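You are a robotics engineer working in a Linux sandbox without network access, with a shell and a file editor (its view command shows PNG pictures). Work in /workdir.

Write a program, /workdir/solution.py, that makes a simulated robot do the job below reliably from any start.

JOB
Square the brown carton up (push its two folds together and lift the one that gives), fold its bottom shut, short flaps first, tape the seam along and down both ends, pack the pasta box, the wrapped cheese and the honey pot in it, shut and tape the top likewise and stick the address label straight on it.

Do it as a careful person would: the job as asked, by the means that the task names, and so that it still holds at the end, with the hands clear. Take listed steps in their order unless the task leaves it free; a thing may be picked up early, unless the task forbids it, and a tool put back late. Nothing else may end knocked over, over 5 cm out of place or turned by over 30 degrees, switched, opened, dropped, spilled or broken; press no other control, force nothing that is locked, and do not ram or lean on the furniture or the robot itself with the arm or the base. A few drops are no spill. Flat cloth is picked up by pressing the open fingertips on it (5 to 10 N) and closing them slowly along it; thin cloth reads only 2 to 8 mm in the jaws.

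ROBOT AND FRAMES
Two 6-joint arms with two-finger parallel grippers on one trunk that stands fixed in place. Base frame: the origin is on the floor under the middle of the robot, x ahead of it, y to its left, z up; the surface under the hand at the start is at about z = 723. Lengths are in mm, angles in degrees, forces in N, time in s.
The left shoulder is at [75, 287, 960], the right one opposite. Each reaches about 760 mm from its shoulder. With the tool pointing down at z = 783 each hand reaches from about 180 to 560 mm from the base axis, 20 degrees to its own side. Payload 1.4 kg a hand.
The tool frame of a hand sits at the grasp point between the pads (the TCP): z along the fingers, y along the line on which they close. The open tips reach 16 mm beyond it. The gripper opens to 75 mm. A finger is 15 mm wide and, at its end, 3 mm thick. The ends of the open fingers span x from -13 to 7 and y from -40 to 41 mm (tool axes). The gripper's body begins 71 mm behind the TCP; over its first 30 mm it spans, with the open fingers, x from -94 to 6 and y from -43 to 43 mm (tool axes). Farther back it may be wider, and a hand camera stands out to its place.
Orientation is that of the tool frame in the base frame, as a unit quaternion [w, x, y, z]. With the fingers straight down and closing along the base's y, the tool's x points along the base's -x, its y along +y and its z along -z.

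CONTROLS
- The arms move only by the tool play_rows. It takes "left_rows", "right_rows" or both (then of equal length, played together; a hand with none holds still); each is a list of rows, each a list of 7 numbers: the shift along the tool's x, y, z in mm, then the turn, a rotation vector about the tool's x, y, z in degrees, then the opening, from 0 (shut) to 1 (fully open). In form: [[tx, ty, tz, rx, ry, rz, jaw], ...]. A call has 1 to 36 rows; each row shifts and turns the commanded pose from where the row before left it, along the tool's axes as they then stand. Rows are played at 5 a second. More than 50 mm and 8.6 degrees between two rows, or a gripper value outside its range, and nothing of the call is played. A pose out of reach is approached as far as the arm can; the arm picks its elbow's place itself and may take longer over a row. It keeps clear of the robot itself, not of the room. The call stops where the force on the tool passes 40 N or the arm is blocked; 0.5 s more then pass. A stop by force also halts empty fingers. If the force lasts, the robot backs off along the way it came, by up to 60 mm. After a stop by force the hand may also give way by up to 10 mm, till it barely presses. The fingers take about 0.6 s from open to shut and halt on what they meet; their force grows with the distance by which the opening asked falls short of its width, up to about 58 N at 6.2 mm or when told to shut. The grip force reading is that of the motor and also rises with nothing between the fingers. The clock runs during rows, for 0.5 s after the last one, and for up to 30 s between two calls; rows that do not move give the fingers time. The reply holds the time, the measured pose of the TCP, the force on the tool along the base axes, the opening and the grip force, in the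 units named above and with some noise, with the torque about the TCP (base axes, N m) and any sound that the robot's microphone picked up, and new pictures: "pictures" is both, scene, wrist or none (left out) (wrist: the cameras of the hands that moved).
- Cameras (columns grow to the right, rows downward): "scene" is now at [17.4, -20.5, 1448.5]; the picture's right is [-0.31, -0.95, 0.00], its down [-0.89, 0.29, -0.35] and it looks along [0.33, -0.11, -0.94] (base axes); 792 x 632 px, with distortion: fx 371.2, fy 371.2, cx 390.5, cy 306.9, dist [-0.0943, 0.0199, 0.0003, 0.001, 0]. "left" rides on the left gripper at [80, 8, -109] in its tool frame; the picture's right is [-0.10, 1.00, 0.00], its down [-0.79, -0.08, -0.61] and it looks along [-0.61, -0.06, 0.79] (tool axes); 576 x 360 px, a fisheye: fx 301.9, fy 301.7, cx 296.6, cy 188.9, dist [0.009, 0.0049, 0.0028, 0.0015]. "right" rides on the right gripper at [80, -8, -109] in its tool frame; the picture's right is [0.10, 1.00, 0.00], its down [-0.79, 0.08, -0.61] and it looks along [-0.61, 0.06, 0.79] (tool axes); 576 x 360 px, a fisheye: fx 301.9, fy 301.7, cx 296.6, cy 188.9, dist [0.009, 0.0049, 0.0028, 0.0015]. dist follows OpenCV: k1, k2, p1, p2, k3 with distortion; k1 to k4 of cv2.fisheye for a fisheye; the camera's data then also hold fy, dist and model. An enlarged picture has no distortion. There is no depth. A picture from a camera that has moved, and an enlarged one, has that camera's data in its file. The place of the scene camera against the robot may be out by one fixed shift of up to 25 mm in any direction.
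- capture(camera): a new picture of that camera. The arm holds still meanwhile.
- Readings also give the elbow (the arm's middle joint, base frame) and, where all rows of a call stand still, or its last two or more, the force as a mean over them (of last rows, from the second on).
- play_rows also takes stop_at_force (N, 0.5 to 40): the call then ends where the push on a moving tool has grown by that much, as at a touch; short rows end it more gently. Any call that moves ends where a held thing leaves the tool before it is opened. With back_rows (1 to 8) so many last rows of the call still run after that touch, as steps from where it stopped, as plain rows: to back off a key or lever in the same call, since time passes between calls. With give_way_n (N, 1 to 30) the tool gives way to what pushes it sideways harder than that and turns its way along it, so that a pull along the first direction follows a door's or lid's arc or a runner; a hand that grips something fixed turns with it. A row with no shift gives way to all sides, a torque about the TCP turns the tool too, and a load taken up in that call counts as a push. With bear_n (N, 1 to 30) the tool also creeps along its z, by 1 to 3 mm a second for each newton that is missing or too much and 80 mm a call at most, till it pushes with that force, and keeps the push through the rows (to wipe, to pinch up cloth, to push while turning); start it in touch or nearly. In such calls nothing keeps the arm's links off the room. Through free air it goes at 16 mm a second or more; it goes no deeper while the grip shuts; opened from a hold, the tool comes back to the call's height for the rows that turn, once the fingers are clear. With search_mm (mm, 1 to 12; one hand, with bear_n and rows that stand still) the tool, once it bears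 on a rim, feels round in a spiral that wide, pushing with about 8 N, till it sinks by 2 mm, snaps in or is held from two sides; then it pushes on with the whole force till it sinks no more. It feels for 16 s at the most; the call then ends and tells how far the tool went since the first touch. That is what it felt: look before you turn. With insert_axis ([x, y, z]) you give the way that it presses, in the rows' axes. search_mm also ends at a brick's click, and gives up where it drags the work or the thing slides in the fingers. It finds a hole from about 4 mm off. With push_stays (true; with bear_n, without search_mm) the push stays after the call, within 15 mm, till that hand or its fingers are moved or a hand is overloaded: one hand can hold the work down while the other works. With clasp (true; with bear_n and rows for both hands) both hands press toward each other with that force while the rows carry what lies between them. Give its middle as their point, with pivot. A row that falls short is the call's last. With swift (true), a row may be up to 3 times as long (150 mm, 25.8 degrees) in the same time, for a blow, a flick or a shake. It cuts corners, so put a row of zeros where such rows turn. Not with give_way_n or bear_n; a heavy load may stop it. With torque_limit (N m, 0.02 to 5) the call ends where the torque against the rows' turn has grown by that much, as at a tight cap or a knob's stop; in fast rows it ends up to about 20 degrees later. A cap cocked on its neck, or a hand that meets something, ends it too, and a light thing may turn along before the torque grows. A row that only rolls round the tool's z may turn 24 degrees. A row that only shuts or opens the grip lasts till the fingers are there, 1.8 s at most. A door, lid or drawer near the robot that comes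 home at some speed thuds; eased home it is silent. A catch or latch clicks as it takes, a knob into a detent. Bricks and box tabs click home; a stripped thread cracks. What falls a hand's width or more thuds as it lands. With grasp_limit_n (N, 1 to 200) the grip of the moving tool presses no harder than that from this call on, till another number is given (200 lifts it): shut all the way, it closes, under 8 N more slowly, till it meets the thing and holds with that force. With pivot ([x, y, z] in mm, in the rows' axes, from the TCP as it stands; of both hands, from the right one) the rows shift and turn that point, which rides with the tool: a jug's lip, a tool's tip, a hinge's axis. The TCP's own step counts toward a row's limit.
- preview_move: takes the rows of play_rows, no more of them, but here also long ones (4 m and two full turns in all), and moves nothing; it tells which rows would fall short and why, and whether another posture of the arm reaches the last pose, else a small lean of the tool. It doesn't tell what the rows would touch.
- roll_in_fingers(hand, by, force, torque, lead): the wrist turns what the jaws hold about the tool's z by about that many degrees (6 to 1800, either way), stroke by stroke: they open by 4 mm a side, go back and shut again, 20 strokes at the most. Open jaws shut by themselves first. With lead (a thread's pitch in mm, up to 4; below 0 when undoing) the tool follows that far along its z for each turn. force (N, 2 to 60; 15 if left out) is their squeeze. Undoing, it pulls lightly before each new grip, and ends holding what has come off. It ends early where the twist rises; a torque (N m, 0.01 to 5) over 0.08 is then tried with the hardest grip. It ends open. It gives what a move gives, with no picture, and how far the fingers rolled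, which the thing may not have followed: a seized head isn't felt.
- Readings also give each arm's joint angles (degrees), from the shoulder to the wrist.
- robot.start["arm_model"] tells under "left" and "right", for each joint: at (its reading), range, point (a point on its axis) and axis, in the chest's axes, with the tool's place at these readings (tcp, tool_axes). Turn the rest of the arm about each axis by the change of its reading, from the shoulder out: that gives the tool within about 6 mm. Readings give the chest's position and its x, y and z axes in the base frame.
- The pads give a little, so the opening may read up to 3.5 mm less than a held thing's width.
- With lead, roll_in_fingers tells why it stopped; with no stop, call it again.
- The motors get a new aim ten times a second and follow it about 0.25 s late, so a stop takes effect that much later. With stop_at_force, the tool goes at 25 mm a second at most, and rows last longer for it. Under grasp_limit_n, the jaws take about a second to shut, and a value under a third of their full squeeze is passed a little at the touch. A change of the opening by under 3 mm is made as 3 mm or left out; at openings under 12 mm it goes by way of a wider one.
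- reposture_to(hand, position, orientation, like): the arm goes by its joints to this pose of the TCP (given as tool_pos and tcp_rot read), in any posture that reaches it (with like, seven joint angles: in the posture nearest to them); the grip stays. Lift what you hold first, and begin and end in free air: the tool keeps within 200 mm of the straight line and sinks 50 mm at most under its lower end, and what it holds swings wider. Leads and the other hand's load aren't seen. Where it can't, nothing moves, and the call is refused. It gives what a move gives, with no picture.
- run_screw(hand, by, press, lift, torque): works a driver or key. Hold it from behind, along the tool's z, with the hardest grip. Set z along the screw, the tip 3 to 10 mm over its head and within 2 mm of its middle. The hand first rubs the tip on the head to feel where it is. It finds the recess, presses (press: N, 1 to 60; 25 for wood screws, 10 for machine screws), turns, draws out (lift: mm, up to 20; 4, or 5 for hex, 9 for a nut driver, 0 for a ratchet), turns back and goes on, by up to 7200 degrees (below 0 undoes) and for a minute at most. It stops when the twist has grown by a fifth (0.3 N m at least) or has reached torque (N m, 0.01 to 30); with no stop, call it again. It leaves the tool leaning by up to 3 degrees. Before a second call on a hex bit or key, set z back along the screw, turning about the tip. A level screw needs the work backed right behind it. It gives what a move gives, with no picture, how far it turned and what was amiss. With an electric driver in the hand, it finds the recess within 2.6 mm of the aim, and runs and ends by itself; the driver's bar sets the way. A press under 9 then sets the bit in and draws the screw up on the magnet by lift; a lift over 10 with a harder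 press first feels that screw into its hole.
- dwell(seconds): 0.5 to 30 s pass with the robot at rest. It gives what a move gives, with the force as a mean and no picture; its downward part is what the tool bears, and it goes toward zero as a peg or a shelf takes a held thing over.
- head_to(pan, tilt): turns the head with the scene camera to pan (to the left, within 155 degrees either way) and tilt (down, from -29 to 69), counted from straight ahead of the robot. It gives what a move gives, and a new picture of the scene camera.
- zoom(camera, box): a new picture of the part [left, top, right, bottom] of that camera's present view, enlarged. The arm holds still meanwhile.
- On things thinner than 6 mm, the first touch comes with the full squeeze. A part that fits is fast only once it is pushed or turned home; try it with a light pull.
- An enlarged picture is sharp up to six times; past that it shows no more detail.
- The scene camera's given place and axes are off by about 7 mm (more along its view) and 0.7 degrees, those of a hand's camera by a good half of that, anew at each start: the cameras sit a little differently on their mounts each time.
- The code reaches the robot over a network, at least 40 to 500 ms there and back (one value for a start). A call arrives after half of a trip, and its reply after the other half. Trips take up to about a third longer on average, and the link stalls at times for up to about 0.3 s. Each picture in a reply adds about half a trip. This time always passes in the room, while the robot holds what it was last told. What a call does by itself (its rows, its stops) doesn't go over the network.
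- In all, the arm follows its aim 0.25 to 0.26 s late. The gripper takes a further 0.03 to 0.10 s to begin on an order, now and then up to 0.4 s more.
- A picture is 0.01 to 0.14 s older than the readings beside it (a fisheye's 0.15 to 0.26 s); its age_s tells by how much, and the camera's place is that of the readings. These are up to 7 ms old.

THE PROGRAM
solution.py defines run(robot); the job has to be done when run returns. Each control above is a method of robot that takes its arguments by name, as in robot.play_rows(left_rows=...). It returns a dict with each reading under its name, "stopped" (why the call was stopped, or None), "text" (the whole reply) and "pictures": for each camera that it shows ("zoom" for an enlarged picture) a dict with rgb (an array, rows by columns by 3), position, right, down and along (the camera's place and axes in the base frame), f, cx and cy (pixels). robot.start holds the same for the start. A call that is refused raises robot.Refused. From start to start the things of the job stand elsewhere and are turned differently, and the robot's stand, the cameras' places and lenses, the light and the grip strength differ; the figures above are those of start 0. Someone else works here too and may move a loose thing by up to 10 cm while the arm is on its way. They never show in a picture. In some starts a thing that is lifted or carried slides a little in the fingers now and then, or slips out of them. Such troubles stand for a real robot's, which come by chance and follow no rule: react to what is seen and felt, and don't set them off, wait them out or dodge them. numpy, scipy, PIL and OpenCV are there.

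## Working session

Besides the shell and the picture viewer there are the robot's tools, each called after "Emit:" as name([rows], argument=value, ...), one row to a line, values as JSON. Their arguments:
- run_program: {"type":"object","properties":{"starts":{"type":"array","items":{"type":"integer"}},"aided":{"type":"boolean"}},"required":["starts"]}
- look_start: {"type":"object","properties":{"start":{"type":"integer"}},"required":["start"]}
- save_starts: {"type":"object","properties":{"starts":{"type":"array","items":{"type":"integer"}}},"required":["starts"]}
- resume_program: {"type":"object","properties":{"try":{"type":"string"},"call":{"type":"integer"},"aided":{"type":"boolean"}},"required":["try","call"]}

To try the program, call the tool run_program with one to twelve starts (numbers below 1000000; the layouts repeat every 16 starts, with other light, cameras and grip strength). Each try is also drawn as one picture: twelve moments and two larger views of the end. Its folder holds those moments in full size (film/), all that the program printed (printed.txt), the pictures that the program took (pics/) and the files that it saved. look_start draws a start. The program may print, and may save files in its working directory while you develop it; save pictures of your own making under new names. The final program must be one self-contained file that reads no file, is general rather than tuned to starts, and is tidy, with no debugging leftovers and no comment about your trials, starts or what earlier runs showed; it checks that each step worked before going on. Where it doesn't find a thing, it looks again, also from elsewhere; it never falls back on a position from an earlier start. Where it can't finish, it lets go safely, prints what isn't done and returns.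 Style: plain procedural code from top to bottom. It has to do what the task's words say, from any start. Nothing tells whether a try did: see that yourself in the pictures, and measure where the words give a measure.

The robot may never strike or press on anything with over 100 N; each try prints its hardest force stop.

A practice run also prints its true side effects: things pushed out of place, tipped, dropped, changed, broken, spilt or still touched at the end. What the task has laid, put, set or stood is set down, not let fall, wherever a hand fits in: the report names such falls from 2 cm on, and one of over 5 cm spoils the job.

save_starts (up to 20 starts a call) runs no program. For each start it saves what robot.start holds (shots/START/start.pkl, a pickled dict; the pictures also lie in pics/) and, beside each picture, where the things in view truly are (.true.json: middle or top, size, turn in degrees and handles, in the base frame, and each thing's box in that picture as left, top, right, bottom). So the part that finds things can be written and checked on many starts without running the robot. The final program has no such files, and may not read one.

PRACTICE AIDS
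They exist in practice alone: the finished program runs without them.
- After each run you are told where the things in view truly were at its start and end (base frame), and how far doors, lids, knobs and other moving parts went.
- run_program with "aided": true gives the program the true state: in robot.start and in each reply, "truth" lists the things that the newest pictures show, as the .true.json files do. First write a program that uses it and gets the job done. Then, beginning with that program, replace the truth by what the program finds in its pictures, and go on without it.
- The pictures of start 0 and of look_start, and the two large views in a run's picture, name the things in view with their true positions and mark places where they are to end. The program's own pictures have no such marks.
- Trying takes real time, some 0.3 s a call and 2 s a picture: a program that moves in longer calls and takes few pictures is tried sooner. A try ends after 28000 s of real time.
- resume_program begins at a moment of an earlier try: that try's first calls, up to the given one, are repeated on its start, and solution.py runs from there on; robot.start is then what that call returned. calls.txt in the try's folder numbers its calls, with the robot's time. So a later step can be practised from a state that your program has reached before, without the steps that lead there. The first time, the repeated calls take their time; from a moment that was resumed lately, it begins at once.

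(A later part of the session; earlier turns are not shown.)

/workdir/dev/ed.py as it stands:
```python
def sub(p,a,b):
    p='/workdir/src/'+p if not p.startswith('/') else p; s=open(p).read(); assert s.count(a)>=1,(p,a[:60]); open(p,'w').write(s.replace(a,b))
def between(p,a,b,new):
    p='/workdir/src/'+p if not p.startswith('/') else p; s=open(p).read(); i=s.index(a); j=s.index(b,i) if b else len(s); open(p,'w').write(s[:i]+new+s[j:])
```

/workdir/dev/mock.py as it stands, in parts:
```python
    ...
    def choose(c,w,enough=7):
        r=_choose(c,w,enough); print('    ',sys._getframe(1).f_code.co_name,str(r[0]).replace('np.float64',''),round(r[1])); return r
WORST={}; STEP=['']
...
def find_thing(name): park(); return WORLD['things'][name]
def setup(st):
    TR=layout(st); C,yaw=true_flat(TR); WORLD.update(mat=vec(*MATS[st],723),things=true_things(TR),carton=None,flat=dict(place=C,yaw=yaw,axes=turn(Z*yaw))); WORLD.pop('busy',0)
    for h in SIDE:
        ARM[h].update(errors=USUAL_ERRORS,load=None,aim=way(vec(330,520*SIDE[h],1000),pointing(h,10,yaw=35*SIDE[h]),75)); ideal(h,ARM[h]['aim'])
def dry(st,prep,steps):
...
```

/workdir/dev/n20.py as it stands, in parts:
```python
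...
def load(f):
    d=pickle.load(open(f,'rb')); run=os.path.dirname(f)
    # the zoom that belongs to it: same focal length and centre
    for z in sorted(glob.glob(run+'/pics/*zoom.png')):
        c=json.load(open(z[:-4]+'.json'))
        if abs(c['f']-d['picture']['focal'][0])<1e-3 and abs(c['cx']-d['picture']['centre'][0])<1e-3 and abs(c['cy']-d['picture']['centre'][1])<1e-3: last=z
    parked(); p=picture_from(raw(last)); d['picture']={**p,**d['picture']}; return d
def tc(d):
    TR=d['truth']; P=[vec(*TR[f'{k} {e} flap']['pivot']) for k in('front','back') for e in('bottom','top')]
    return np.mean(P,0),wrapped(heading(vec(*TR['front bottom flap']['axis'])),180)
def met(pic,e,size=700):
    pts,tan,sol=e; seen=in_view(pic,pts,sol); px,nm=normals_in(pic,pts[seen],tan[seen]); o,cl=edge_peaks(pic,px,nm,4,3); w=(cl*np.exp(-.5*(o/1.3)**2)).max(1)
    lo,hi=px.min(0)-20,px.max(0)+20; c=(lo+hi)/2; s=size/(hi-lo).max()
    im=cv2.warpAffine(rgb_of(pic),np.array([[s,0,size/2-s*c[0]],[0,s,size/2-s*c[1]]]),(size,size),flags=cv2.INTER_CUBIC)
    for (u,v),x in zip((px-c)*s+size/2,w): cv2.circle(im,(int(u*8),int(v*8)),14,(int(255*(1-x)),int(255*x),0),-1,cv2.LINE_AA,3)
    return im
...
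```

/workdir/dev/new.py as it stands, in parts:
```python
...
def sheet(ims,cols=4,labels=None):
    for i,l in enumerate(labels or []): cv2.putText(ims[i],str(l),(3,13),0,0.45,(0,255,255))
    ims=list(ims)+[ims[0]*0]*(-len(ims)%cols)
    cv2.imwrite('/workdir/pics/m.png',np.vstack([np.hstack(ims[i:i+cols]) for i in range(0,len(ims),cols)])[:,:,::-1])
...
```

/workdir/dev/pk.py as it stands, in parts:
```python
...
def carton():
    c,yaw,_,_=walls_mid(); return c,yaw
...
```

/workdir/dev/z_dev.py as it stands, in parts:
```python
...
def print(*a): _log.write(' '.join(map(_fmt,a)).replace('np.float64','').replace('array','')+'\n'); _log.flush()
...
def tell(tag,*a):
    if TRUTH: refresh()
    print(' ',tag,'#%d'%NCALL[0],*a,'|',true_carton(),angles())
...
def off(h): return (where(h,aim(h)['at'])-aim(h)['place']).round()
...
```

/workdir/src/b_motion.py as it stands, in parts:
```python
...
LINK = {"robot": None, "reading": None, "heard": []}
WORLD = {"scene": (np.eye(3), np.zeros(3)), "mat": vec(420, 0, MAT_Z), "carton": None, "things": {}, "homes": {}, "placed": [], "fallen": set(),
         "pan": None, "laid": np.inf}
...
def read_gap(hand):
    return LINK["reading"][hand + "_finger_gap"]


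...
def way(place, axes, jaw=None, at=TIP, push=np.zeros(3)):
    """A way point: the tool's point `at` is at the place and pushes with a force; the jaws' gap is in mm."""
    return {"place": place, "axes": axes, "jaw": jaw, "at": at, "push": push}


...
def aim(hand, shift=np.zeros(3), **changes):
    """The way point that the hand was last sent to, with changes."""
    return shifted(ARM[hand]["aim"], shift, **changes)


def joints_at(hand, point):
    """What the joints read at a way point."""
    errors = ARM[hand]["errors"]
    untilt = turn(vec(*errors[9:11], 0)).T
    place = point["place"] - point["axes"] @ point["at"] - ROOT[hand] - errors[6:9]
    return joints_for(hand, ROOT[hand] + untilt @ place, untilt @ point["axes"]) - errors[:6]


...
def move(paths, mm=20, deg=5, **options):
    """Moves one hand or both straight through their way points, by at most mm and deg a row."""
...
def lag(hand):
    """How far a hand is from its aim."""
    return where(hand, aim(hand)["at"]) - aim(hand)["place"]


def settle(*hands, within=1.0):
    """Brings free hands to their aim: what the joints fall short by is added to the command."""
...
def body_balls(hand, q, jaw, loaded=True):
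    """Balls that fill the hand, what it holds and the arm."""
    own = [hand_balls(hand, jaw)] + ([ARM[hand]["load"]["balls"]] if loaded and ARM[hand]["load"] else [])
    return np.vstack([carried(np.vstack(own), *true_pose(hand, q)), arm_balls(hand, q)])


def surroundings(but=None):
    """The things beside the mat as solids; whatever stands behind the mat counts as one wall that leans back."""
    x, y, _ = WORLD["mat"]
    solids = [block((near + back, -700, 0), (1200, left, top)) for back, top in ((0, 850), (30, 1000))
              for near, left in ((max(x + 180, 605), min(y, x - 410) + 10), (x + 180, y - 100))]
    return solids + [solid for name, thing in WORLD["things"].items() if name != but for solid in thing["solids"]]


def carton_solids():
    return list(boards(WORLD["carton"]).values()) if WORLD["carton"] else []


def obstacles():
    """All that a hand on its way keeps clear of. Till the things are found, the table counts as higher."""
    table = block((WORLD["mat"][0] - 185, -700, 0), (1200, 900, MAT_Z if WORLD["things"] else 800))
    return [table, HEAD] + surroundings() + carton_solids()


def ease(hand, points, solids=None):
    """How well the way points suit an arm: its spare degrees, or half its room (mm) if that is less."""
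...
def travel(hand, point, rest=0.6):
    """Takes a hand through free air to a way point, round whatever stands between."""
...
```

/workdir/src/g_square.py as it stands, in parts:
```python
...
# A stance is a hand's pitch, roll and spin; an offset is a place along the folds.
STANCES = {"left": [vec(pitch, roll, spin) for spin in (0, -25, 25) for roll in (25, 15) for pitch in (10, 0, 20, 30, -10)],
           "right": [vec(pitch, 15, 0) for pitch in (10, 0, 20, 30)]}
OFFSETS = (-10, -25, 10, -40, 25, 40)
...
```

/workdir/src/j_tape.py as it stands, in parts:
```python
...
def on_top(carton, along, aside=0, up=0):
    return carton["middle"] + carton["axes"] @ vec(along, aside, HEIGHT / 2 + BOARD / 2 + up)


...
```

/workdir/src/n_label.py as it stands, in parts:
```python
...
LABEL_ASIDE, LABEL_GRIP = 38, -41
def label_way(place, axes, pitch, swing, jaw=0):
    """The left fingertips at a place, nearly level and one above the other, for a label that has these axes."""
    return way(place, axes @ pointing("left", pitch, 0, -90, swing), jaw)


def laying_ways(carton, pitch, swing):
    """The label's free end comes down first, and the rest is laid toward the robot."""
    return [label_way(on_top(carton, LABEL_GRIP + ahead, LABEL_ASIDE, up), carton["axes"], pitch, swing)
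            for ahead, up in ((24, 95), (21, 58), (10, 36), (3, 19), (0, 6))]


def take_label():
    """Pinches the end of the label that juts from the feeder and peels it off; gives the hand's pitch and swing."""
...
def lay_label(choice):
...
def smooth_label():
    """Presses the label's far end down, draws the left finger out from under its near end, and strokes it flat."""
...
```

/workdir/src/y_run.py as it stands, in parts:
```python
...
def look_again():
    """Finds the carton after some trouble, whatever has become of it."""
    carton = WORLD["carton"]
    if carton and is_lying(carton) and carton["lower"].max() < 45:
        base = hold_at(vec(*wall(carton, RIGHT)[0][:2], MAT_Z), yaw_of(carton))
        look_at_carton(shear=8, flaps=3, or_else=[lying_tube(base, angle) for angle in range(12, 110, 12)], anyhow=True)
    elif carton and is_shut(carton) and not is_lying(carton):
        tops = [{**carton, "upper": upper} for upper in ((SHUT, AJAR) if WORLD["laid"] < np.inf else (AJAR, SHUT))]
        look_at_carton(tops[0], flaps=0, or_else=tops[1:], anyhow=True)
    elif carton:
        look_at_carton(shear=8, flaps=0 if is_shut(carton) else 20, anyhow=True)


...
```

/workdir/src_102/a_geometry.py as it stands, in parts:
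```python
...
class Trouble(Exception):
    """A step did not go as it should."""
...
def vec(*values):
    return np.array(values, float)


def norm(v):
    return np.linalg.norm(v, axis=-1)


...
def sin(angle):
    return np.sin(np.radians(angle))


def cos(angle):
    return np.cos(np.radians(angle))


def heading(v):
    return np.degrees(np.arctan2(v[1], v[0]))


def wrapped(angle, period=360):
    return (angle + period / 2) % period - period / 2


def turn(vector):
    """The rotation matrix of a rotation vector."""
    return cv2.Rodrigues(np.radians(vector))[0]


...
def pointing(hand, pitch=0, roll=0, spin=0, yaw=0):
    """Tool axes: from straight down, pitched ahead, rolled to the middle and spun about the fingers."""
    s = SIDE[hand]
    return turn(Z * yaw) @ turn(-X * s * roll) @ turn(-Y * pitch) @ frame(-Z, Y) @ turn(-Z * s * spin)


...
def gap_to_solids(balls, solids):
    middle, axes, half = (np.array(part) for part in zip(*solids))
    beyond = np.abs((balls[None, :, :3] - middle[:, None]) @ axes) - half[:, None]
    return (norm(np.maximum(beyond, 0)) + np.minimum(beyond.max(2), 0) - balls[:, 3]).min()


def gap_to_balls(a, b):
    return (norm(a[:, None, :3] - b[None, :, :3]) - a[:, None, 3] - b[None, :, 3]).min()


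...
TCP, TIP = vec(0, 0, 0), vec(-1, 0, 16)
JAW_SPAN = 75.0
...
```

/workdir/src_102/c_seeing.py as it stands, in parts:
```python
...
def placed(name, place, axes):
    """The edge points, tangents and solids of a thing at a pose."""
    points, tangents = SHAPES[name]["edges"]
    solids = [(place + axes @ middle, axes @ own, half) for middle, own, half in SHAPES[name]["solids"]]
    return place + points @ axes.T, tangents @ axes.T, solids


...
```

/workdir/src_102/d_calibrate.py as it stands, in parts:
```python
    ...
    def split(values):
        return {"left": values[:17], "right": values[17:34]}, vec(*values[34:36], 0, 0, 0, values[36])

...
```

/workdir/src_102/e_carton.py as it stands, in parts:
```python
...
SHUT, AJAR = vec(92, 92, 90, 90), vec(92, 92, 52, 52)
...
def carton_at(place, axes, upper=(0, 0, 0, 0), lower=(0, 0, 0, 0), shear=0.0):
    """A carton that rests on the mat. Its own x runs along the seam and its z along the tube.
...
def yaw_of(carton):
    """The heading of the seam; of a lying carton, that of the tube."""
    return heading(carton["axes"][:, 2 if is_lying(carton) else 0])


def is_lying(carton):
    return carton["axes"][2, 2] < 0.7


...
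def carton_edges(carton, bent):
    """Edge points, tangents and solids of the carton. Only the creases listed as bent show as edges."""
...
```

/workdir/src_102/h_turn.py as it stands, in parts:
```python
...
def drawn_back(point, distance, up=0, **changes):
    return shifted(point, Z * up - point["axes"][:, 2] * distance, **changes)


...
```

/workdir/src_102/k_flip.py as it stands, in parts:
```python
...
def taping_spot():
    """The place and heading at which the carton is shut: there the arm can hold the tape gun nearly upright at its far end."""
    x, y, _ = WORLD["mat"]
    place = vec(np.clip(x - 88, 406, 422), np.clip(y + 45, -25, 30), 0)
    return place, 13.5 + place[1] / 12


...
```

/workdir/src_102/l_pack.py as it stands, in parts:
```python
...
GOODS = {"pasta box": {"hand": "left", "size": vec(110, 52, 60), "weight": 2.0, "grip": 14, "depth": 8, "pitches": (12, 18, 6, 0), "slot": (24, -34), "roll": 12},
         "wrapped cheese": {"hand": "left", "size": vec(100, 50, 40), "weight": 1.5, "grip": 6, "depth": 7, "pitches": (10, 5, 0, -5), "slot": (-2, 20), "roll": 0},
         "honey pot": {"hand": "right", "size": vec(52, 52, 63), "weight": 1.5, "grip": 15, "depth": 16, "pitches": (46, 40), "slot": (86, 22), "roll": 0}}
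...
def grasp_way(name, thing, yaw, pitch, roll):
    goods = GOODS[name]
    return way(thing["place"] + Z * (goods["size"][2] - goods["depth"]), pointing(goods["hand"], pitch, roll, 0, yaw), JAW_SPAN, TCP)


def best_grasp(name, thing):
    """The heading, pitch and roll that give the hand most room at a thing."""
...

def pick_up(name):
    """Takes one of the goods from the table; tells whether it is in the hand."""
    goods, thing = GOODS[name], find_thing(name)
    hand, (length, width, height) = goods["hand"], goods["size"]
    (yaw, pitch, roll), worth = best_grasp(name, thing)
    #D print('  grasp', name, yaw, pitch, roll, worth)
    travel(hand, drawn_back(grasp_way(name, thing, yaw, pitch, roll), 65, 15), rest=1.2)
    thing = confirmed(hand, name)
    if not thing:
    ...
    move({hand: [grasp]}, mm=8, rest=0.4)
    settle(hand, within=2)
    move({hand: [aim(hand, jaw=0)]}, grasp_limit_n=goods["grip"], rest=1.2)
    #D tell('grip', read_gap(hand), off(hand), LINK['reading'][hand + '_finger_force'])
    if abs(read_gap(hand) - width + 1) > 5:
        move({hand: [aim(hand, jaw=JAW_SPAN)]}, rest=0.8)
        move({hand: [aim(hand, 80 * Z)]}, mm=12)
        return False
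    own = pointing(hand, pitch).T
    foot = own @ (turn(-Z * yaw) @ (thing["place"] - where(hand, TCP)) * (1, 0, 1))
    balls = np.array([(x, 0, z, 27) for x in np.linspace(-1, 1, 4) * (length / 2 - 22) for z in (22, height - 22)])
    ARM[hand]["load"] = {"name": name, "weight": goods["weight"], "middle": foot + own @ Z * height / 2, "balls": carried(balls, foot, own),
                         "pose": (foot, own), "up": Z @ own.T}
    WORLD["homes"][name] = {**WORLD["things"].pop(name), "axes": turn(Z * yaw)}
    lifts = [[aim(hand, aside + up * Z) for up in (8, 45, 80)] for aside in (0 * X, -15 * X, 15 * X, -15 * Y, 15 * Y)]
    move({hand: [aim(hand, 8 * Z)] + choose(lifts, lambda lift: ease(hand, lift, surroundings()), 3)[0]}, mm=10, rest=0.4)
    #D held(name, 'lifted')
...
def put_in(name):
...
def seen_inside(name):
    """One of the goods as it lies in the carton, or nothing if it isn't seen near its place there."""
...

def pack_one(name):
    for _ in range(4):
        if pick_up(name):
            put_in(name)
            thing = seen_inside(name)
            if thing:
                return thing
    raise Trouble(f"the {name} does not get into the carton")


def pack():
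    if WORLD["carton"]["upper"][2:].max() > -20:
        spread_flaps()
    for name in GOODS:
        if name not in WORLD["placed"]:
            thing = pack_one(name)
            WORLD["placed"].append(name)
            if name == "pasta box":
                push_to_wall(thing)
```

```bash
cd /workdir && cat src/i_flaps.py src/k_flip.py src/m_top.py
```

```text
# ---------------------------------------------------------------- folding flaps

def flap_way(carton, side, angle, radius, axes, newtons=0, along=0, sense=1):
    """The shut fingers on an upper flap that stands at an angle, at a radius from its crease.

    With a sense of 1 they push it shut, from outside; with -1 they push it open.
    """
    _, inward, direction, _ = wall(carton, side)
    out, face = Z * cos(angle) + inward * sin(angle), sense * (inward * cos(angle) - Z * sin(angle))
    corner = TIP + vec(8, 3, 0) * np.tanh(4 * face @ axes)
    return way(hinge(carton, side) + direction * along + out * radius - face * BOARD / 2, axes, 0, corner, face * newtons)


def note_flap(side, angle):
    upper = WORLD["carton"]["upper"].copy()
    upper[side] = angle
    WORLD["carton"] = {**WORLD["carton"], "upper": upper}


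def reach_flaps(sides, finger):
    """Brings each hand behind its flap; tells whether the carton is still there. finger(hand, side, angle) gives the way points."""
    starts = {hand: finger(hand, side, min(WORLD["carton"]["upper"][side] - 22, 20)) for hand, side in sides.items()}
    for hand, start in starts.items():
        travel(hand, shifted(start, 45 * Z + 20 * SIDE[hand] * Y, axes=turn(-12 * SIDE[hand] * X) @ start["axes"]), rest=0)
    if has_moved(WORLD["carton"]):
        return False
    move({hand: [start] for hand, start in starts.items()}, rest=0.6)
    settle(*sides, within=2.5)
    return True


def angle_at_finger(hand, side):
    arm = where(hand, aim(hand)["at"]) - hinge(WORLD["carton"], side)
    return wrapped(heading((arm[2], arm @ wall(WORLD["carton"], side)[1])) - 90) + 90


def fold_flaps(sides, finger, last):
    """Folds flaps stage by stage, and no farther if one sticks; gives the angle that they have come to."""
    angles = np.arange(last, min(WORLD["carton"]["upper"][side] for side in sides.values()) - 20, -8)[::-1]
    for stage in np.array_split(angles, len(angles) // 4 + 1):
        move({hand: [finger(hand, side, angle) for angle in stage] for hand, side in sides.items()}, mm=12, rest=0.2)
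        #D print('    fold', stage[-1], *[(off(hand), round(angle_at_finger(hand, side))) for hand, side in sides.items()])
        if min(angle_at_finger(hand, side) for hand, side in sides.items()) < stage[-1] - 24:
            break
    for side in sides.values():
        note_flap(side, stage[-1])
    #D tell('fold', sides, last)
    return stage[-1]


def leave_flaps(sides, finger):
    back = {hand: [shifted(finger(hand, side, angle), push=0 * Z) for angle in np.linspace(WORLD["carton"]["upper"][side], 40, 7)]
            for hand, side in sides.items()}
    move({hand: points + [shifted(points[-1], 45 * Z + 25 * SIDE[hand] * Y)] for hand, points in back.items()}, mm=15)


def crease(sides, finger, last, seconds):
    """Folds flaps, one for each hand, and holds them till their creases have set."""
    if reach_flaps(sides, finger):
        if fold_flaps(sides, finger, last) == last:
            wait(seconds)
        leave_flaps(sides, finger)


def fold_short_flaps():
    """Folds the short flaps far in, so that they spring back no farther than level."""
    def finger(hand, side, angle):
        axes = pointing(hand, 12, np.interp(angle, (10, 80, 115, 155), (5, 30, 30, 15)), -90, yaw_of(WORLD["carton"]) - 90)
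        radius = np.interp(angle, (-20, 20, 70, 115, 150), (62, 58, 70, 61, 54))
        return flap_way(WORLD["carton"], side, angle, radius, axes, np.interp(angle, (-10, 40), (0, 4)))

    for _ in range(3):
        crease({"left": FAR, "right": NEAR}, finger, 160, 22)
        carton = look_at_carton({**WORLD["carton"], "upper": vec(90, 90, 0, 0)}, flaps=(35, 35, 5, 5))
        if carton["upper"][:2].min() > 82:
            return
    raise Trouble("the short flaps do not stay down")


def long_finger(hand, side, angle):
    axes = pointing(hand, 16 - 6 * SIDE[hand], np.interp(angle, (10, 75), (35, 45)), -20, yaw_of(WORLD["carton"]))
    return flap_way(WORLD["carton"], side, angle, np.interp(angle, (-20, 60), (66, 62)), axes, np.interp(angle, (0, 60), (0, 4)))


def fold_long_flaps():
    for _ in range(3):
        crease({"left": LEFT, "right": RIGHT}, long_finger, 90, 18)
        carton = look_at_carton({**WORLD["carton"], "upper": AJAR}, flaps=(3, 3, 22, 22))
        if carton["upper"][2:].min() > 42:
            return
    raise Trouble("the long flaps do not fold")


def fold_bottom():
    if WORLD["carton"]["upper"][:2].min() < 82:
        stand_up()
        true_up()
        fold_short_flaps()
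    if WORLD["carton"]["upper"][2:].max() < 25:
        set_upright(*taping_spot())
    fold_long_flaps()
# ---------------------------------------------------------------- turning the carton over

def fork_ways(grip, yaw, pitch, squeeze=0, out=0):
    """Both open hands on the carton's long walls, each with the tip of its outer finger; grip lies between these tips."""
    ways = {}
    for hand, s in SIDE.items():
        outward, axes = s * turn(Z * yaw) @ Y, turn(Z * yaw) @ turn(-Y * pitch) @ pointing(hand, 0, 30)
        ways[hand] = way(grip + outward * ((WIDTH + BOARD) / 2 + out), axes, JAW_SPAN, vec(0, s * JAW_SPAN / 2, 16), -squeeze * outward)
    return ways


def move_forks(*steps, **options):
    move({hand: [fork_ways(*step)[hand] for step in steps] for hand in SIDE}, **options)


def stand_on_end(carton):
    """Lifts the carton by its near end, so that it swings down between the fingertips, and sets it on its far end."""
    yaw, seam = yaw_of(carton), carton["axes"][:, 0]
    grip = carton["middle"] - 95 * seam
    end = moved(carton, vec(510, np.clip(grip[1], -20, 40)), turn(Y * 90) @ turn(-Z * yaw))
    down = end["middle"] + 95 * Z
    for hand, point in fork_ways(grip - 30 * seam + 95 * Z, yaw, 45, 0, 45).items():
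        travel(hand, point, rest=0)
    if has_moved(carton):
        return end
    move_forks((grip - 15 * seam + 30 * Z, yaw, 58, 0, 26), (grip, yaw, 62, 0, 22), (grip, yaw, 62, 0, 8), mm=14, rest=0.6)
    settle(*SIDE, within=2)
    move_forks((grip, yaw, 62, 12), mm=6, rest=0.4)
    #D tell('fork', off('left'), off('right'))
    arc = [down + vec(reach - 131, 0, np.sqrt(255 ** 2 - reach ** 2) - 219) for reach in (15, 50, 80, 105, 131)]
    move_forks((arc[0] + 18 * Z, yaw, 45, 12), (arc[0] + 18 * Z, 0, 12, 12), mm=10, deg=3, rest=0.6)
    #D tell('air', off('left'), off('right'))
    move_forks(*[(place, 0, 15, 12) for place in arc], mm=7, rest=0.4)
    #D tell('down', off('left'), off('right'))
    move_forks((down, 0, 15), (down, 0, 15, 0, 20), mm=6)
    move_forks((down + vec(-15, 0, 55), 0, 23, 0, 25), (down + vec(-80, 0, 75), 0, 25, 0, 110))
    return end


def set_upright(place, yaw, leeway=1.0):
    """Brings the carton, however it lies, to stand at a place with its open end up and its seam at a heading."""
    for _ in range(8):
        carton = WORLD["carton"]
        if is_lying(carton):
            stand_on_far_end(place, yaw)
        elif is_shut(carton):
            look_at_carton(stand_on_end(carton), flaps=1, or_else=[carton], anyhow=True)
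        elif norm((carton["middle"] - place)[:2]) > 12 * leeway or abs(yaw_of(carton) - yaw) > 3.5 * leeway:
            swing_round(place, yaw)
            leeway *= 1.25
        else:
            return
    raise Trouble("the carton does not get to its place")


def taping_spot():
    """The place and heading at which the carton is shut: there the arm can hold the tape gun nearly upright at its far end."""
    x, y, _ = WORLD["mat"]
    place = vec(np.clip(x - 88, 406, 422), np.clip(y + 45, -25, 30), 0)
    return place, 13.5 + place[1] / 12


def stand_up():
    """Stands the carton up, bottom uppermost, with a short flap toward each hand."""
    x, y, _ = WORLD["mat"]
    set_upright(vec(np.clip(x - 50, 420, 440), np.clip(0, y - 80, y + 80), 0), 90, 3.5)


def turn_over():
    """Turns the carton from its open flaps onto its taped bottom, by way of its far end."""
    set_upright(*taping_spot())
# ---------------------------------------------------------------- shutting the top

def fold_near_flap():
    """The near flap has room in front of the goods to be folded far in, so that it stays down."""
    def finger(hand, side, angle):
        radius = np.interp(angle, (-20, 25, 60, 120, 150), (64, 58, 60, 58, 54))
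        axes = pointing(hand, np.interp(angle, (110, 155), (14, 8)), 8, 0, yaw_of(WORLD["carton"]))
        return flap_way(WORLD["carton"], side, angle, radius, axes, np.interp(angle, (-10, 40), (0, 4)))

    for _ in range(3):
        before = WORLD["carton"]["upper"]
        crease({"right": NEAR}, finger, 158, 22)
        if look_at_carton({**WORLD["carton"], "upper": vec(before[FAR], 90, *before[2:])}, flaps=(5, 35, 6, 6))["upper"][NEAR] > 82:
            return
    raise Trouble("the near flap does not stay down")


def top_finger(hand, side, angle):
    if side != FAR:
        return long_finger(hand, side, angle)
    axes = pointing(hand, np.interp(angle, (-10, 90), (42, 18)), np.interp(angle, (20, 80), (22, 10)), 0, yaw_of(WORLD["carton"]))
    return flap_way(WORLD["carton"], side, angle, np.interp(angle, (-20, 40), (70, 58)), axes, np.interp(angle, (-10, 40), (0, 4)), -33)


def fold_top():
    """The goods keep the far flap from being folded far in, so one hand holds it down till a long flap lies on it."""
    if WORLD["carton"]["upper"][NEAR] < 82:
        fold_near_flap()
    for _ in range(3):
        if reach_flaps({"right": FAR, "left": LEFT}, top_finger):
            fold_flaps({"right": FAR}, top_finger, 96)
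            wait(8)
            fold_flaps({"left": LEFT}, top_finger, 90)
            move({"right": [aim("right", 25 * Z, push=0 * Z), shifted(top_finger("right", FAR, 30), 60 * Z - 50 * X, push=0 * Z)]}, mm=15)
            if reach_flaps({"right": RIGHT}, top_finger):
                fold_flaps({"right": RIGHT}, top_finger, 90)
                wait(18)
                leave_flaps({"right": RIGHT}, top_finger)
            leave_flaps({"left": LEFT}, top_finger)
        if look_at_carton({**WORLD["carton"], "upper": vec(88, 92, 52, 52)}, flaps=(8, 3, 22, 22))["upper"][2:].min() > 42:
            return
    raise Trouble("the top flaps do not fold")
```

```bash
cd /workdir && python3 - <<'E'
exec(open('dev/ed.py').read())
sub('y_run.py','if carton and is_lying(carton) and carton["lower"].max() < 45:','if carton and is_lying(carton) and max(*carton["upper"], *carton["lower"]) < 45:')
sub('g_square.py','for pitch in (10, 0, 20, 30, -10)]','for pitch in (10, 0, 20, 30)]')
between('l_pack.py','def pick_up(name):','    own = pointing(hand, pitch).T','''def nudge_clear(name, thing, worth):
    """Pushes a thing along the table, if that gives the hand more room at it; tells whether it did."""
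    hand, size = GOODS[name]["hand"], GOODS[name]["size"]
    solids = surroundings(but=name) + carton_solids()

    def ways(face, distance, spin, pitch):
        ahead, back = turn(Z * (thing["yaw"] + 90 * face)) @ X, size[face % 2] / 2
        axes = pointing(hand, pitch, yaw=wrapped(heading(ahead) + spin))
        return [way(thing["place"] + ahead * (along - back) + Z * up, axes, 0)
                for along, up in ((-28, 100), (-28, 16), (distance - 8, 16), (distance - 28, 24), (distance - 28, 100))]

    def gain(push):
        shift = turn(Z * (thing["yaw"] + 90 * push[0])) @ X * push[1]
        points = placed(name, thing["place"] + shift, thing["axes"])[0]
        if gap_to_solids(np.column_stack([points, np.zeros(len(points))]), solids) < 5 or points[:, 0].min() < WORLD["mat"][0] - 180:
            return -np.inf
        return min(best_grasp(name, {**thing, "place": thing["place"] + shift})[1], 2 + stance_for(push)[1]) - worth

    def stance_for(push):
        return choose(list(itertools.product((90, -90, 0, 180), (0, 15, -15))), lambda stance: ease(hand, ways(*push, *stance), solids), 4)

    push, value = choose([(face, distance) for distance in (35, 60, 90) for face in range(4)], gain, 5 - worth)
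    #D print('  nudge', push, value)
    if value < 3:
        return False
    path = ways(*push, *stance_for(push)[0])
    travel(hand, path[0], rest=1.2)
    if confirmed(hand, name):
        settle(hand, within=2)
        move({hand: path[1:]}, mm=9)
    return True


def pick_up(name):
    """Takes one of the goods from the table; tells whether it is in the hand."""
    goods, thing = GOODS[name], find_thing(name)
    hand, (length, width, height) = goods["hand"], goods["size"]
    (yaw, pitch, roll), worth = best_grasp(name, thing)
    #D print('  grasp', name, yaw, pitch, roll, worth)
    if worth < 2 and nudge_clear(name, thing, worth):
        return False
    if worth < -4:
        raise Trouble(f"the fingers find no room at the {name}")
    travel(hand, drawn_back(grasp_way(name, thing, yaw, pitch, roll), 65, 15), rest=1.2)
    thing = confirmed(hand, name)
    if not thing:
        return False
    grasp = grasp_way(name, thing, yaw, pitch, roll)
    move({hand: [drawn_back(grasp, 25, 12)]}, mm=12, rest=0.4)
    settle(hand, within=1.5)
    move({hand: [grasp]}, mm=8, rest=0.4)
    #D print('  down', off(hand))
    if lag(hand)[2] < 6 and norm(lag(hand)) < 11:
        settle(hand, within=2)
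        move({hand: [aim(hand, jaw=0)]}, grasp_limit_n=goods["grip"], rest=1.2)
    #D tell('grip', read_gap(hand), off(hand), LINK['reading'][hand + '_finger_force'])
    if abs(read_gap(hand) - width + 1) > 5 + abs(roll) / 3:
        move({hand: [aim(hand, jaw=JAW_SPAN)]}, rest=0.8)
        move({hand: [drawn_back(grasp, 65, 15)]}, mm=12)
        return False
''')
between('l_pack.py','def pack_one(name):','def pack():','''def pack_one(name):
    thing = seen_inside(name) if name in WORLD["fallen"] else None
    for _ in range(6):
        if not thing and pick_up(name):
            put_in(name)
            thing = seen_inside(name)
        if thing:
            return thing
    raise Trouble(f"the {name} does not get into the carton")


''')
E
cat > dev/n52.py <<'E'
exec(open('/workdir/dev/mock.py').read())
def confirmed(h,n): return WORLD['things'][n]
_c=choose
def choose(c,w,enough=7):
    r=_c(c,w,enough)
    if sys._getframe(1).f_code.co_name=='nudge_clear': global LASTP; LASTP=r
    return r
rng=np.random.default_rng(1); tot=low=0
def pts(n,P,A): p=placed(n,P,A)[0]; return np.column_stack([p,0*p[:,0]])
for st in range(16):
  for k in range(12):
    setup(st); WORLD['carton']=carton_at(taping_spot()[0],turn(Z*10),(0,0,-28,-28),SHUT)
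    n=list(GOODS)[k%3]
    for m in list(GOODS)[:k%3]: WORLD['things'].pop(m)
    t=WORLD['things'][n]
    if k>2:
        a=rng.uniform(0,360); P=t['place']+rng.uniform(40,100)*vec(cos(a),sin(a),0)
        if gap_to_solids(pts(n,P,t['axes']),surroundings(but=n)+carton_solids())<5 or pts(n,P,t['axes'])[:,0].min()<WORLD['mat'][0]-185: continue
        t.update(place=P,solids=placed(n,P,t['axes'])[2])
    c,w=best_grasp(n,t); tot+=1
    if w<2:
        low+=1; t0=time.time(); WORLD['busy']=n; WORST.clear()
        try: r=nudge_clear(n,t,w)
        except Trouble as e: r=e
        print(st,k,n,t['place'][:2].round(),round(t['yaw']),'worth %.1f'%w,r,LASTP,'%.1fs'%(time.time()-t0),{k[1]:round(v[0]) for k,v in WORST.items()})
print(tot,low)
E
python3 dev/n52.py | sed 's/np.float64//g'
```

```text
0 1 wrapped cheese [230. 200.] -147 worth 2.0 True ((1, 35), (3.5412014841025368)) 0.1s {'spare': 4, 'room': 74}
0 6 pasta box [370. 153.] -87 worth -0.3 False ((3, 35), (0.792919989204198)) 0.7s {}
11 6 pasta box [434. 362.] 135 worth -1.7 True ((0, 60), (8.200186373941454)) 0.3s {'spare': 12, 'room': 9}
13 0 pasta box [471. 286.] 88 worth 1.6 True ((0, 90), (3.5681918555362113)) 0.9s {'spare': 12, 'room': 22}
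154 4
```

```bash
cd /workdir && cat > dev/n53.py <<'E'
exec(open('/workdir/dev/n20.py').read().split("if __name__")[0])
d=load('/workdir/runs/102_start0/d096_carton.pkl'); M=pickle.load(open('/workdir/runs/102_start0/mark_survey.pkl','rb')); WORLD.update({k:v for k,v in M['WORLD'].items() if k!='view'})
def park(*a): pass
def scene_picture(*a): return d['picture']
WORLD['carton']=d['guess']; t0=time.time(); look_again(); c=WORLD['carton']; print(c['middle'],yaw_of(c),c['shear'],c['share'],tc(d),time.time()-t0)
sheet([met(d['picture'],carton_edges(c,[]),500)],1)
E
python3 dev/n53.py; cat src/n_label.py; cat dev/n47.py | cut -c1-250
```

```text
[ 388.2 -124.9  764.6] -12.10797239037387 -61.10993472289667 0.6777723618681843 (array([ 386. , -122.8,  765. ]), np.float64(78.46537934635529)) 10.118313312530518
# ---------------------------------------------------------------- the label

LABEL_ASIDE, LABEL_GRIP = 38, -41


def label_way(place, axes, pitch, swing, jaw=0):
    """The left fingertips at a place, nearly level and one above the other, for a label that has these axes."""
    return way(place, axes @ pointing("left", pitch, 0, -90, swing), jaw)


def laying_ways(carton, pitch, swing):
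    """The label's free end comes down first, and the rest is laid toward the robot."""
    return [label_way(on_top(carton, LABEL_GRIP + ahead, LABEL_ASIDE, up), carton["axes"], pitch, swing)
            for ahead, up in ((24, 95), (21, 58), (10, 36), (3, 19), (0, 6))]


def take_label():
    """Pinches the end of the label that juts from the feeder and peels it off; gives the hand's pitch and swing."""
    def pinch(label, pitch, swing):
        return label_way(label["place"] + label["axes"] @ vec(LABEL_GRIP, 0, 74), label["axes"], pitch, swing, 30)

    def worth(choice):
        solids = surroundings(but="label") + carton_solids() + obstacles()[:1]
        return min(ease("left", [drawn_back(pinch(label, *choice), *back) for back in ((0, 0), (50, 0), (50, 70))], solids),
                   ease("left", laying_ways(WORLD["carton"], *choice)))

    for _ in range(4):
        label = find_thing("label")
        choice = choose([(pitch, swing) for swing in (0, 12, -12, 24, -24) for pitch in (68, 62)], worth, 8)[0]
        travel("left", drawn_back(pinch(label, *choice), 50), rest=1)
        now = locate_again(close_picture("label", label), "label", label, 15)
        #D print('  label', choice, '%.2f %.2f' % (now['share'], now['colour']), now['count'], now['place'] - label['place'])
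        if now["count"] < 20 or now["share"] > 0.4 and norm(now["place"] - label["place"]) < 6:
            settle("left", within=1.5)
            move({"left": [pinch(label, *choice)]}, mm=8, rest=1)
            move({"left": [aim("left", jaw=0)]}, grasp_limit_n=20, rest=1)
            #D lab('shut')
            move({"left": [aim("left", up * Z - back * label["axes"][:, 0]) for back, up in ((3, 15), (10, 35), (25, 60), (45, 95))]}, mm=6)
            balls = np.array([(x, 30, z, 24) for x in (-20, 20) for z in (50, 90)], float)
            ARM["left"]["load"] = {"name": "label", "weight": 0, "middle": TIP, "balls": balls, "stance": choice}
            return choice
    raise Trouble("the label is not caught")


def lay_label(choice):
    travel("left", laying_ways(WORLD["carton"], *choice)[0])
    path = laying_ways(track_carton(WORLD["carton"]), *choice)
    move({"left": path[:1]}, rest=0.6)
    settle("left", within=1.5)
    move({"left": path[1:]}, mm=5, rest=0.4)
    ARM["left"]["load"]["balls"] = np.zeros((0, 4))
    #D lab('lay')


def smooth_label():
    """Presses the label's far end down, draws the left finger out from under its near end, and strokes it flat."""
    carton, left_arm = WORLD["carton"], body_balls("left", read_joints("left"), 0)

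    def finger(stance, along, aside=0, up=0, newtons=7):
        axes = pointing("right", *stance, yaw_of(carton))
        return way(on_top(carton, along, LABEL_ASIDE + aside, up), axes, 0, TIP + vec(8, 3, 0) * np.tanh(-4 * axes[2]), -newtons * Z * (up == 0))

    def worth(stance):
        strokes = [finger(stance, along, aside, up) for along in (-52, 52) for aside in (-25, 25) for up in (0, 40)]
        pressing = [body_balls("right", joints_at("right", finger(stance, along)), 0) for along in (46, 24)]
        return min(ease("right", strokes), ease("right", strokes, surroundings()) + 5, gap_to_balls(np.vstack(pressing), left_arm) / 5)

    stance, value = choose([(pitch, roll, spin) for spin in (-90, -80) for roll in (50, 43) for pitch in (20, 16, 24, 12)], worth, 6)
    #D print('  stance', stance, value)
    travel("right", finger(stance, 46, 0, 40))
    settle("right", within=2)
    move({"right": [finger(stance, 46, 0, 3), finger(stance, 46), finger(stance, 26)]}, mm=5, rest=0.4)
    #D lab('press')
    move({"left": [aim("left", jaw=10)]}, rest=0.8)
    ARM["left"]["load"] = None
    WORLD["placed"].append("label")
    move({"left": [aim("left", -45 * carton["axes"][:, 0])]}, mm=5)
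    move({"left": [drawn_back(aim("left"), 40, 40)]})
    park("left")
    move({"right": [finger(stance, -54), finger(stance, -54, 0, 20)]}, mm=6)
    for aside, start, end in ((25, 50, -54), (-25, 50, -54), (0, 10, 54)):
        move({"right": [finger(stance, start, aside, 20), finger(stance, start, aside, 3)]}, mm=14)
        move({"right": [finger(stance, start, aside), finger(stance, end, aside), finger(stance, end, aside, 20)]}, mm=7)
    move({"right": [aim("right", 50 * Z)]})


def label_askew():
    """By how many degrees the label on the carton is askew; nothing if none is seen there."""
    carton = look_at_carton(flaps=0)
    spot = on_top(carton, 0, LABEL_ASIDE)
    label = locate(scene_picture(spot, 170), "stuck label", spot, 44, yaw_of(carton) + np.arange(-20, 21, 4), 4, spot[2])
    #D print('  stuck', (label['place'] - spot) @ carton['axes'], label['yaw'] - yaw_of(carton), '%.2f %.2f' % (label['share'], label['colour'])); lab('done'); shot('end', spot, 190)
    return abs(label["yaw"] - yaw_of(carton)) if label["colour"] > 0.4 and label["share"] > 0.4 else None


def stick_label():
    for _ in range(4):
        askew = label_askew() if "label" in WORLD["placed"] else None
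        if askew is not None:
            if askew > 5:
                print(f"The label is on, but askew by {askew:.0f} degrees.")
            return
        lay_label(ARM["left"]["load"]["stance"] if ARM["left"]["load"] else take_label())
        smooth_label()
    raise Trouble("the label is not on the carton")
exec(open('/workdir/dev/mock.py').read())
for run,pitch0 in (('102_start15',62),('102_start14',62),('102_start9',68),('102_start5',68)):
    S=pickle.load(open(f'/workdir/runs/{run}/mark_tape_top.pkl','rb')); WORLD.update(S['WORLD']); [ARM[h].update(S['ARM'][h]) for h in SIDE]
    carton=WORLD['carton']; w=laying_ways(carton,pitch0,0)[-1]; ideal('left',w); ideal('right',ARM['right']['aim'])
    def finger(stance, along, aside=0, up=0, newtons=7):
        axes = pointing("right", *stance, yaw_of(carton))
        return way(on_top(carton, along, LABEL_ASIDE + aside, up), axes, 0, TIP + vec(8, 3, 0) * np.tanh(-4 * axes[2]), -newtons * Z * (up == 0))
    B=body_balls('left',read_joints('left'),0); print(run,carton['middle'],yaw_of(carton))
    for st in [(p,r,s) for s in(-90,-70) for r in (62,50) for p in (4,12,20,28)]:
        W=[finger(st, along, aside, up) for along in (-52, 52) for aside in (-25, 25) for up in (0, 40)]
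        o=[]
        for al,up in((46,40),(46,0),(24,0)):
            A=body_balls('right',joints_at('right',finger(st,al,0,up)),0); G=norm(A[:,None,:3]-B[None,:,:3])-A[:,None,3]-B[None,:,3]; i,j=np.unravel_index(G.argmin(),G.shape)
            G2=G[:17][:,:17].min(); o.append('%.0f(%d,%d) body %.0f'%(G.min(),i,j,G2))
        print('  ',st,'spare %.0f room %.0f carton %.0f'%(ease('right',W),2*ease('right',W,surroundings()),min(gap_to_solids(body_balls('right',joints_at('right',w),0)[:17],carton_solids()) for w in W)),o)
```

```bash
cd /workdir && cat > dev/n54.py <<'E'
exec(open('/workdir/dev/mock.py').read())
def track_carton(g): return g
def close_picture(*a): return None
def locate_again(p,n,t,r): return t
_c=choose
def choose(c,w,enough=7):
    r=_c(c,w,enough)
    if sys._getframe(1).f_code.co_name in('smooth_label','take_label'): print('   ',r[0],round(r[1],1),end='')
    return r
def lab_steps(): WORLD['busy']='label'; lay_label(take_label()); smooth_label()
for st in range(16):
    def prep():
        P,y=taping_spot(); s=turn(Z*y)@X; WORLD['carton']=carton_at(P+s*(512-P[0])/s[0],turn(Z*y),SHUT,SHUT)
        for n in GOODS: WORLD['things'].pop(n)
    dry(st,prep,[lab_steps])
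E
python3 dev/n54.py; cat dev/mk.py | cut -c1-200; cat dev/x4.py | head -20 | cut -c1-200
```

```text
    (62, 0) 13.7    (20, 50, -90) 6.70
    (68, -12) 9.1    (20, 50, -90) 9.01
    (68, -12) 11.0    (20, 50, -90) 9.02
    (68, 0) 13.3    (20, 50, -90) 7.63 lab_steps:spare 1 travell;
    (68, 0) 25.2    (20, 50, -90) 7.64
    (68, 0) 12.6    (20, 50, -90) 7.65 lab_steps:spare 2 travell;
    (62, 12) 15.1    (20, 50, -80) 4.96
    (68, 0) 9.2    (20, 50, -90) 7.67 lab_steps:spare 2 travell;
    (68, 0) 18.1    (20, 50, -90) 7.68 lab_steps:spare 1 travell;
    (68, 0) 22.1    (20, 50, -90) 7.69 lab_steps:spare 1 travell;
    (68, 0) 16.8    (20, 50, -90) 7.610 lab_steps:spare 2 travell;
    (62, 24) 15.0    (20, 50, -80) 1.711 lab_steps:arms -7 smooth_label;
    (68, 0) 23.8    (20, 50, -90) 7.612 lab_steps:spare 1 travell;
    (68, 0) 9.2    (20, 50, -90) 7.613 lab_steps:spare 2 travell;
    (62, 0) 13.5    (20, 50, -90) 6.714
    (62, 0) 10.3    (20, 50, -90) 6.715 lab_steps:room 6 smooth_labelr;
#!/usr/bin/env python3
"mk.py [final] [last=step] [from=try:mark] [plan=a,b] [with=file]: builds solution.py"
import sys,glob,pickle,base64,re
o=dict(a.split('=') if '=' in a else (a,1) for a in sys.argv[1:])
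src=''.join(open(f).read().rstrip('\n')+'\n\n\n' for f in sorted(glob.glob('/workdir/src/[a-y]_*.py'))).rstrip('\n')+'\n'
if 'final' in o: out=re.sub(r'(?m)^ *#D .*\n','',src)
else:
    out=src.replace('#D ','')+open('/workdir/dev/z_dev.py').read()
    for w in filter(None,o.get('with','').split(',')): out+=open('/workdir/dev/%s.py'%w).read()
    st='None'
    if 'from' in o:
        st=''
        for one in o['from'].split(','):
            t,m=one.split(':'); f=glob.glob(f'/workdir/runs/{t}/mark_{m}.pkl')[0]; raw=open(f,'rb').read(); print(f.split('/')[3],'call',pickle.loads(raw)['n'])
            st+=f'pickle.loads(__import__("base64").b64decode({base64.b64encode(raw)!r})),'
    out+=f"\nSTATES={st}\nLAST={o.get('last')!r}\nPLAN={o['plan'].split(',') if 'plan' in o else None!r}\nKEEP_HEAD={'head' in o}\n"
compile(out,'solution.py','exec'); open('/workdir/solution.py','w').write(out)
def repair():
    WORLD['laid']=-122
    bare=first_bare_spot(look_at_carton(flaps=0)); print('bare',bare)
    if bare is not None:
        take_gun(); patch_strip(np.clip(bare+40,-40,105)); park('left'); put_gun_back(); print('bare',first_bare_spot(look_at_carton(flaps=0)))
```

```bash
cd /workdir && cat > dev/n55.py <<'E'
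exec(open('/workdir/dev/mock.py').read())
for st in (11,6,7,10):
    setup(st); P,y=taping_spot(); s=turn(Z*y)@X; WORLD['carton']=carton=carton_at(P+s*(512-P[0])/s[0],turn(Z*y),SHUT,SHUT)
    for n in GOODS: WORLD['things'].pop(n)
    label=WORLD['things']['label']; print(st,label['place'],label['yaw'],carton['middle'],y)
    def pinch(label, pitch, swing): return label_way(label["place"] + label["axes"] @ vec(LABEL_GRIP, 0, 74), label["axes"], pitch, swing, 30)
    solids = surroundings(but="label") + carton_solids() + obstacles()[:1]
    def finger(stance, along, aside=0, up=0, newtons=7):
        axes = pointing("right", *stance, yaw_of(carton))
        return way(on_top(carton, along, LABEL_ASIDE + aside, up), axes, 0, TIP + vec(8, 3, 0) * np.tanh(-4 * axes[2]), -newtons * Z * (up == 0))
    for sw in (0,6,12,18,24):
      o=[]
      for p in (68,62,56):
        W=[drawn_back(pinch(label, p,sw), *back) for back in ((0, 0), (50, 0), (50, 70))]
        L=body_balls('left',joints_at('left',laying_ways(carton,p,sw)[-1]),0)
        G=[gap_to_balls(np.vstack([body_balls("right", joints_at("right", finger(s_, a)), 0) for a in (46, 24)]),L) for s_ in ((20,50,-90),(20,50,-80),(20,43,-90),(12,50,-90))]
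        o.append('p%d spare %s lay %.0f gap %s'%(p,[round(ease('left',[w],solids)) for w in W],ease('left',laying_ways(carton,p,sw)),np.round(G)))
      print('  ',sw,' | '.join(o))
    print('   joints',joints_at('left',drawn_back(pinch(label,62,0),50)))
E
python3 dev/n55.py; grep -h "  label\|  stance\|stuck" runs/101_start6/log.txt runs/10*_start{7,23,10,11,27}/log.txt 2>/dev/null | cut -c1-140
```

```text
11 [521. 421. 720.] -25.0 [512.   60.4 776. ] 16.0
   0 p68 spare [-5, -15, -14] lay 30 gap [38. 39. 39. 49.] | p62 spare [-9, -18, -18] lay 35 gap [34. 34. 33. 46.] | p56 spare [-12, -20, -20] lay 40 gap [29. 29. 28. 42.]
   6 p68 spare [3, -4, -4] lay 26 gap [33. 34. 34. 46.] | p62 spare [-1, -8, -8] lay 32 gap [28. 29. 29. 41.] | p56 spare [-4, -10, -10] lay 37 gap [24. 24. 23. 36.]
   12 p68 spare [9, 4, 5] lay 23 gap [28. 30. 30. 40.] | p62 spare [6, 1, 1] lay 29 gap [23. 24. 24. 36.] | p56 spare [3, -1, -1] lay 35 gap [18. 19. 19. 30.]
   18 p68 spare [11, 10, 11] lay 21 gap [23. 25. 25. 35.] | p62 spare [12, 8, 9] lay 27 gap [18. 20. 20. 30.] | p56 spare [10, 6, 7] lay 33 gap [ 9. 14. 11. 18.]
   24 p68 spare [8, 4, 14] lay 21 gap [17. 20. 21. 23.] | p62 spare [17, 15, 15] lay 27 gap [ 3.  8. 11.  9.] | p56 spare [16, 14, 14] lay 26 gap [-11.  -6.  -6.  -3.]
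   joints [ -40.4   26.8  142.7  -27.1   37.1 -136.3]
6 [539. 347. 720.] -23.0 [512.   60.4 776. ] 16.0
   0 p68 spare [9, 5, 5] lay 30 gap [38. 39. 39. 49.] | p62 spare [6, 1, 1] lay 35 gap [34. 34. 33. 46.] | p56 spare [3, -1, -1] lay 40 gap [29. 29. 28. 42.]
   6 p68 spare [11, 10, 11] lay 26 gap [33. 34. 34. 46.] | p62 spare [12, 9, 9] lay 32 gap [28. 29. 29. 41.] | p56 spare [10, 7, 7] lay 37 gap [24. 24. 23. 36.]
   12 p68 spare [8, 4, 14] lay 23 gap [28. 30. 30. 40.] | p62 spare [17, 15, 15] lay 29 gap [23. 24. 24. 36.] | p56 spare [16, 14, 14] lay 35 gap [18. 19. 19. 30.]
   18 p68 spare [6, 0, 13] lay 21 gap [23. 25. 25. 35.] | p62 spare [20, 15, 17] lay 27 gap [18. 20. 20. 30.] | p56 spare [21, 19, 20] lay 33 gap [ 9. 14. 11. 18.]
   24 p68 spare [6, -1, 13] lay 21 gap [17. 20. 21. 23.] | p62 spare [20, 16, 17] lay 27 gap [ 3.  8. 11.  9.] | p56 spare [27, 19, 23] lay 26 gap [-11.  -6.  -6.  -3.]
   joints [ -23.8   26.3  153.2  -51.3   50.1 -117. ]
7 [564. 333. 720.] -22.0 [512.   60.4 776. ] 16.0
   0 p68 spare [13, 9, 9] lay 30 gap [38. 39. 39. 49.] | p62 spare [10, 6, 6] lay 35 gap [34. 34. 33. 46.] | p56 spare [7, 4, 4] lay 40 gap [29. 29. 28. 42.]
   6 p68 spare [14, 11, 15] lay 26 gap [33. 34. 34. 46.] | p62 spare [15, 13, 13] lay 32 gap [28. 29. 29. 41.] | p56 spare [13, 11, 11] lay 37 gap [24. 24. 23. 36.]
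   12 p68 spare [11, 7, 18] lay 23 gap [28. 30. 30. 40.] | p62 spare [20, 19, 19] lay 29 gap [23. 24. 24. 36.] | p56 spare [19, 17, 17] lay 35 gap [18. 19. 19. 30.]
   18 p68 spare [11, 5, 18] lay 21 gap [23. 25. 25. 35.] | p62 spare [24, 21, 22] lay 27 gap [18. 20. 20. 30.] | p56 spare [24, 23, 23] lay 33 gap [ 9. 14. 11. 18.]
   24 p68 spare [11, 6, 18] lay 21 gap [17. 20. 21. 23.] | p62 spare [25, 21, 23] lay 27 gap [ 3.  8. 11.  9.] | p56 spare [28, 25, 29] lay 26 gap [-11.  -6.  -6.  -3.]
   joints [ -18.3   28.5  150.   -53.2   55.4 -112. ]
10 [665. 279. 720.] -22.0 [512.   60.4 776. ] 16.0
   0 p68 spare [18, 17, 17] lay 30 gap [38. 39. 39. 49.] | p62 spare [16, 14, 14] lay 35 gap [34. 34. 33. 46.] | p56 spare [14, 13, 13] lay 40 gap [29. 29. 28. 42.]
   6 p68 spare [22, 21, 21] lay 26 gap [33. 34. 34. 46.] | p62 spare [21, 20, 20] lay 32 gap [28. 29. 29. 41.] | p56 spare [19, 18, 18] lay 37 gap [24. 24. 23. 36.]
   12 p68 spare [25, 25, 25] lay 23 gap [28. 30. 30. 40.] | p62 spare [25, 24, 24] lay 29 gap [23. 24. 24. 36.] | p56 spare [24, 24, 24] lay 35 gap [18. 19. 19. 30.]
   18 p68 spare [24, 25, 29] lay 21 gap [23. 25. 25. 35.] | p62 spare [24, 29, 29] lay 27 gap [18. 20. 20. 30.] | p56 spare [25, 29, 29] lay 33 gap [ 9. 14. 11. 18.]
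   24 p68 spare [20, 25, 32] lay 21 gap [17. 20. 21. 23.] | p62 spare [20, 25, 33] lay 27 gap [ 3.  8. 11.  9.] | p56 spare [19, 26, 34] lay 26 gap [-11.  -6.  -6.  -3.]
   joints [  -5.    38.   128.4  -45.4   66.4 -103.5]
  label (68, 0) 0.59 0.82 105 [ 0. -0.  0.]
  stance (20, 50, -90) 11.3
  stuck [0.2 0.3 0. ] -2.6 0.72 1.00
  label (68, 0) 0.58 0.83 104 [0. 0. 0.]
  stance (20, 50, -90) 11.3
  stuck [-0.9  2.8  0. ] 0.7 0.70 1.00
```

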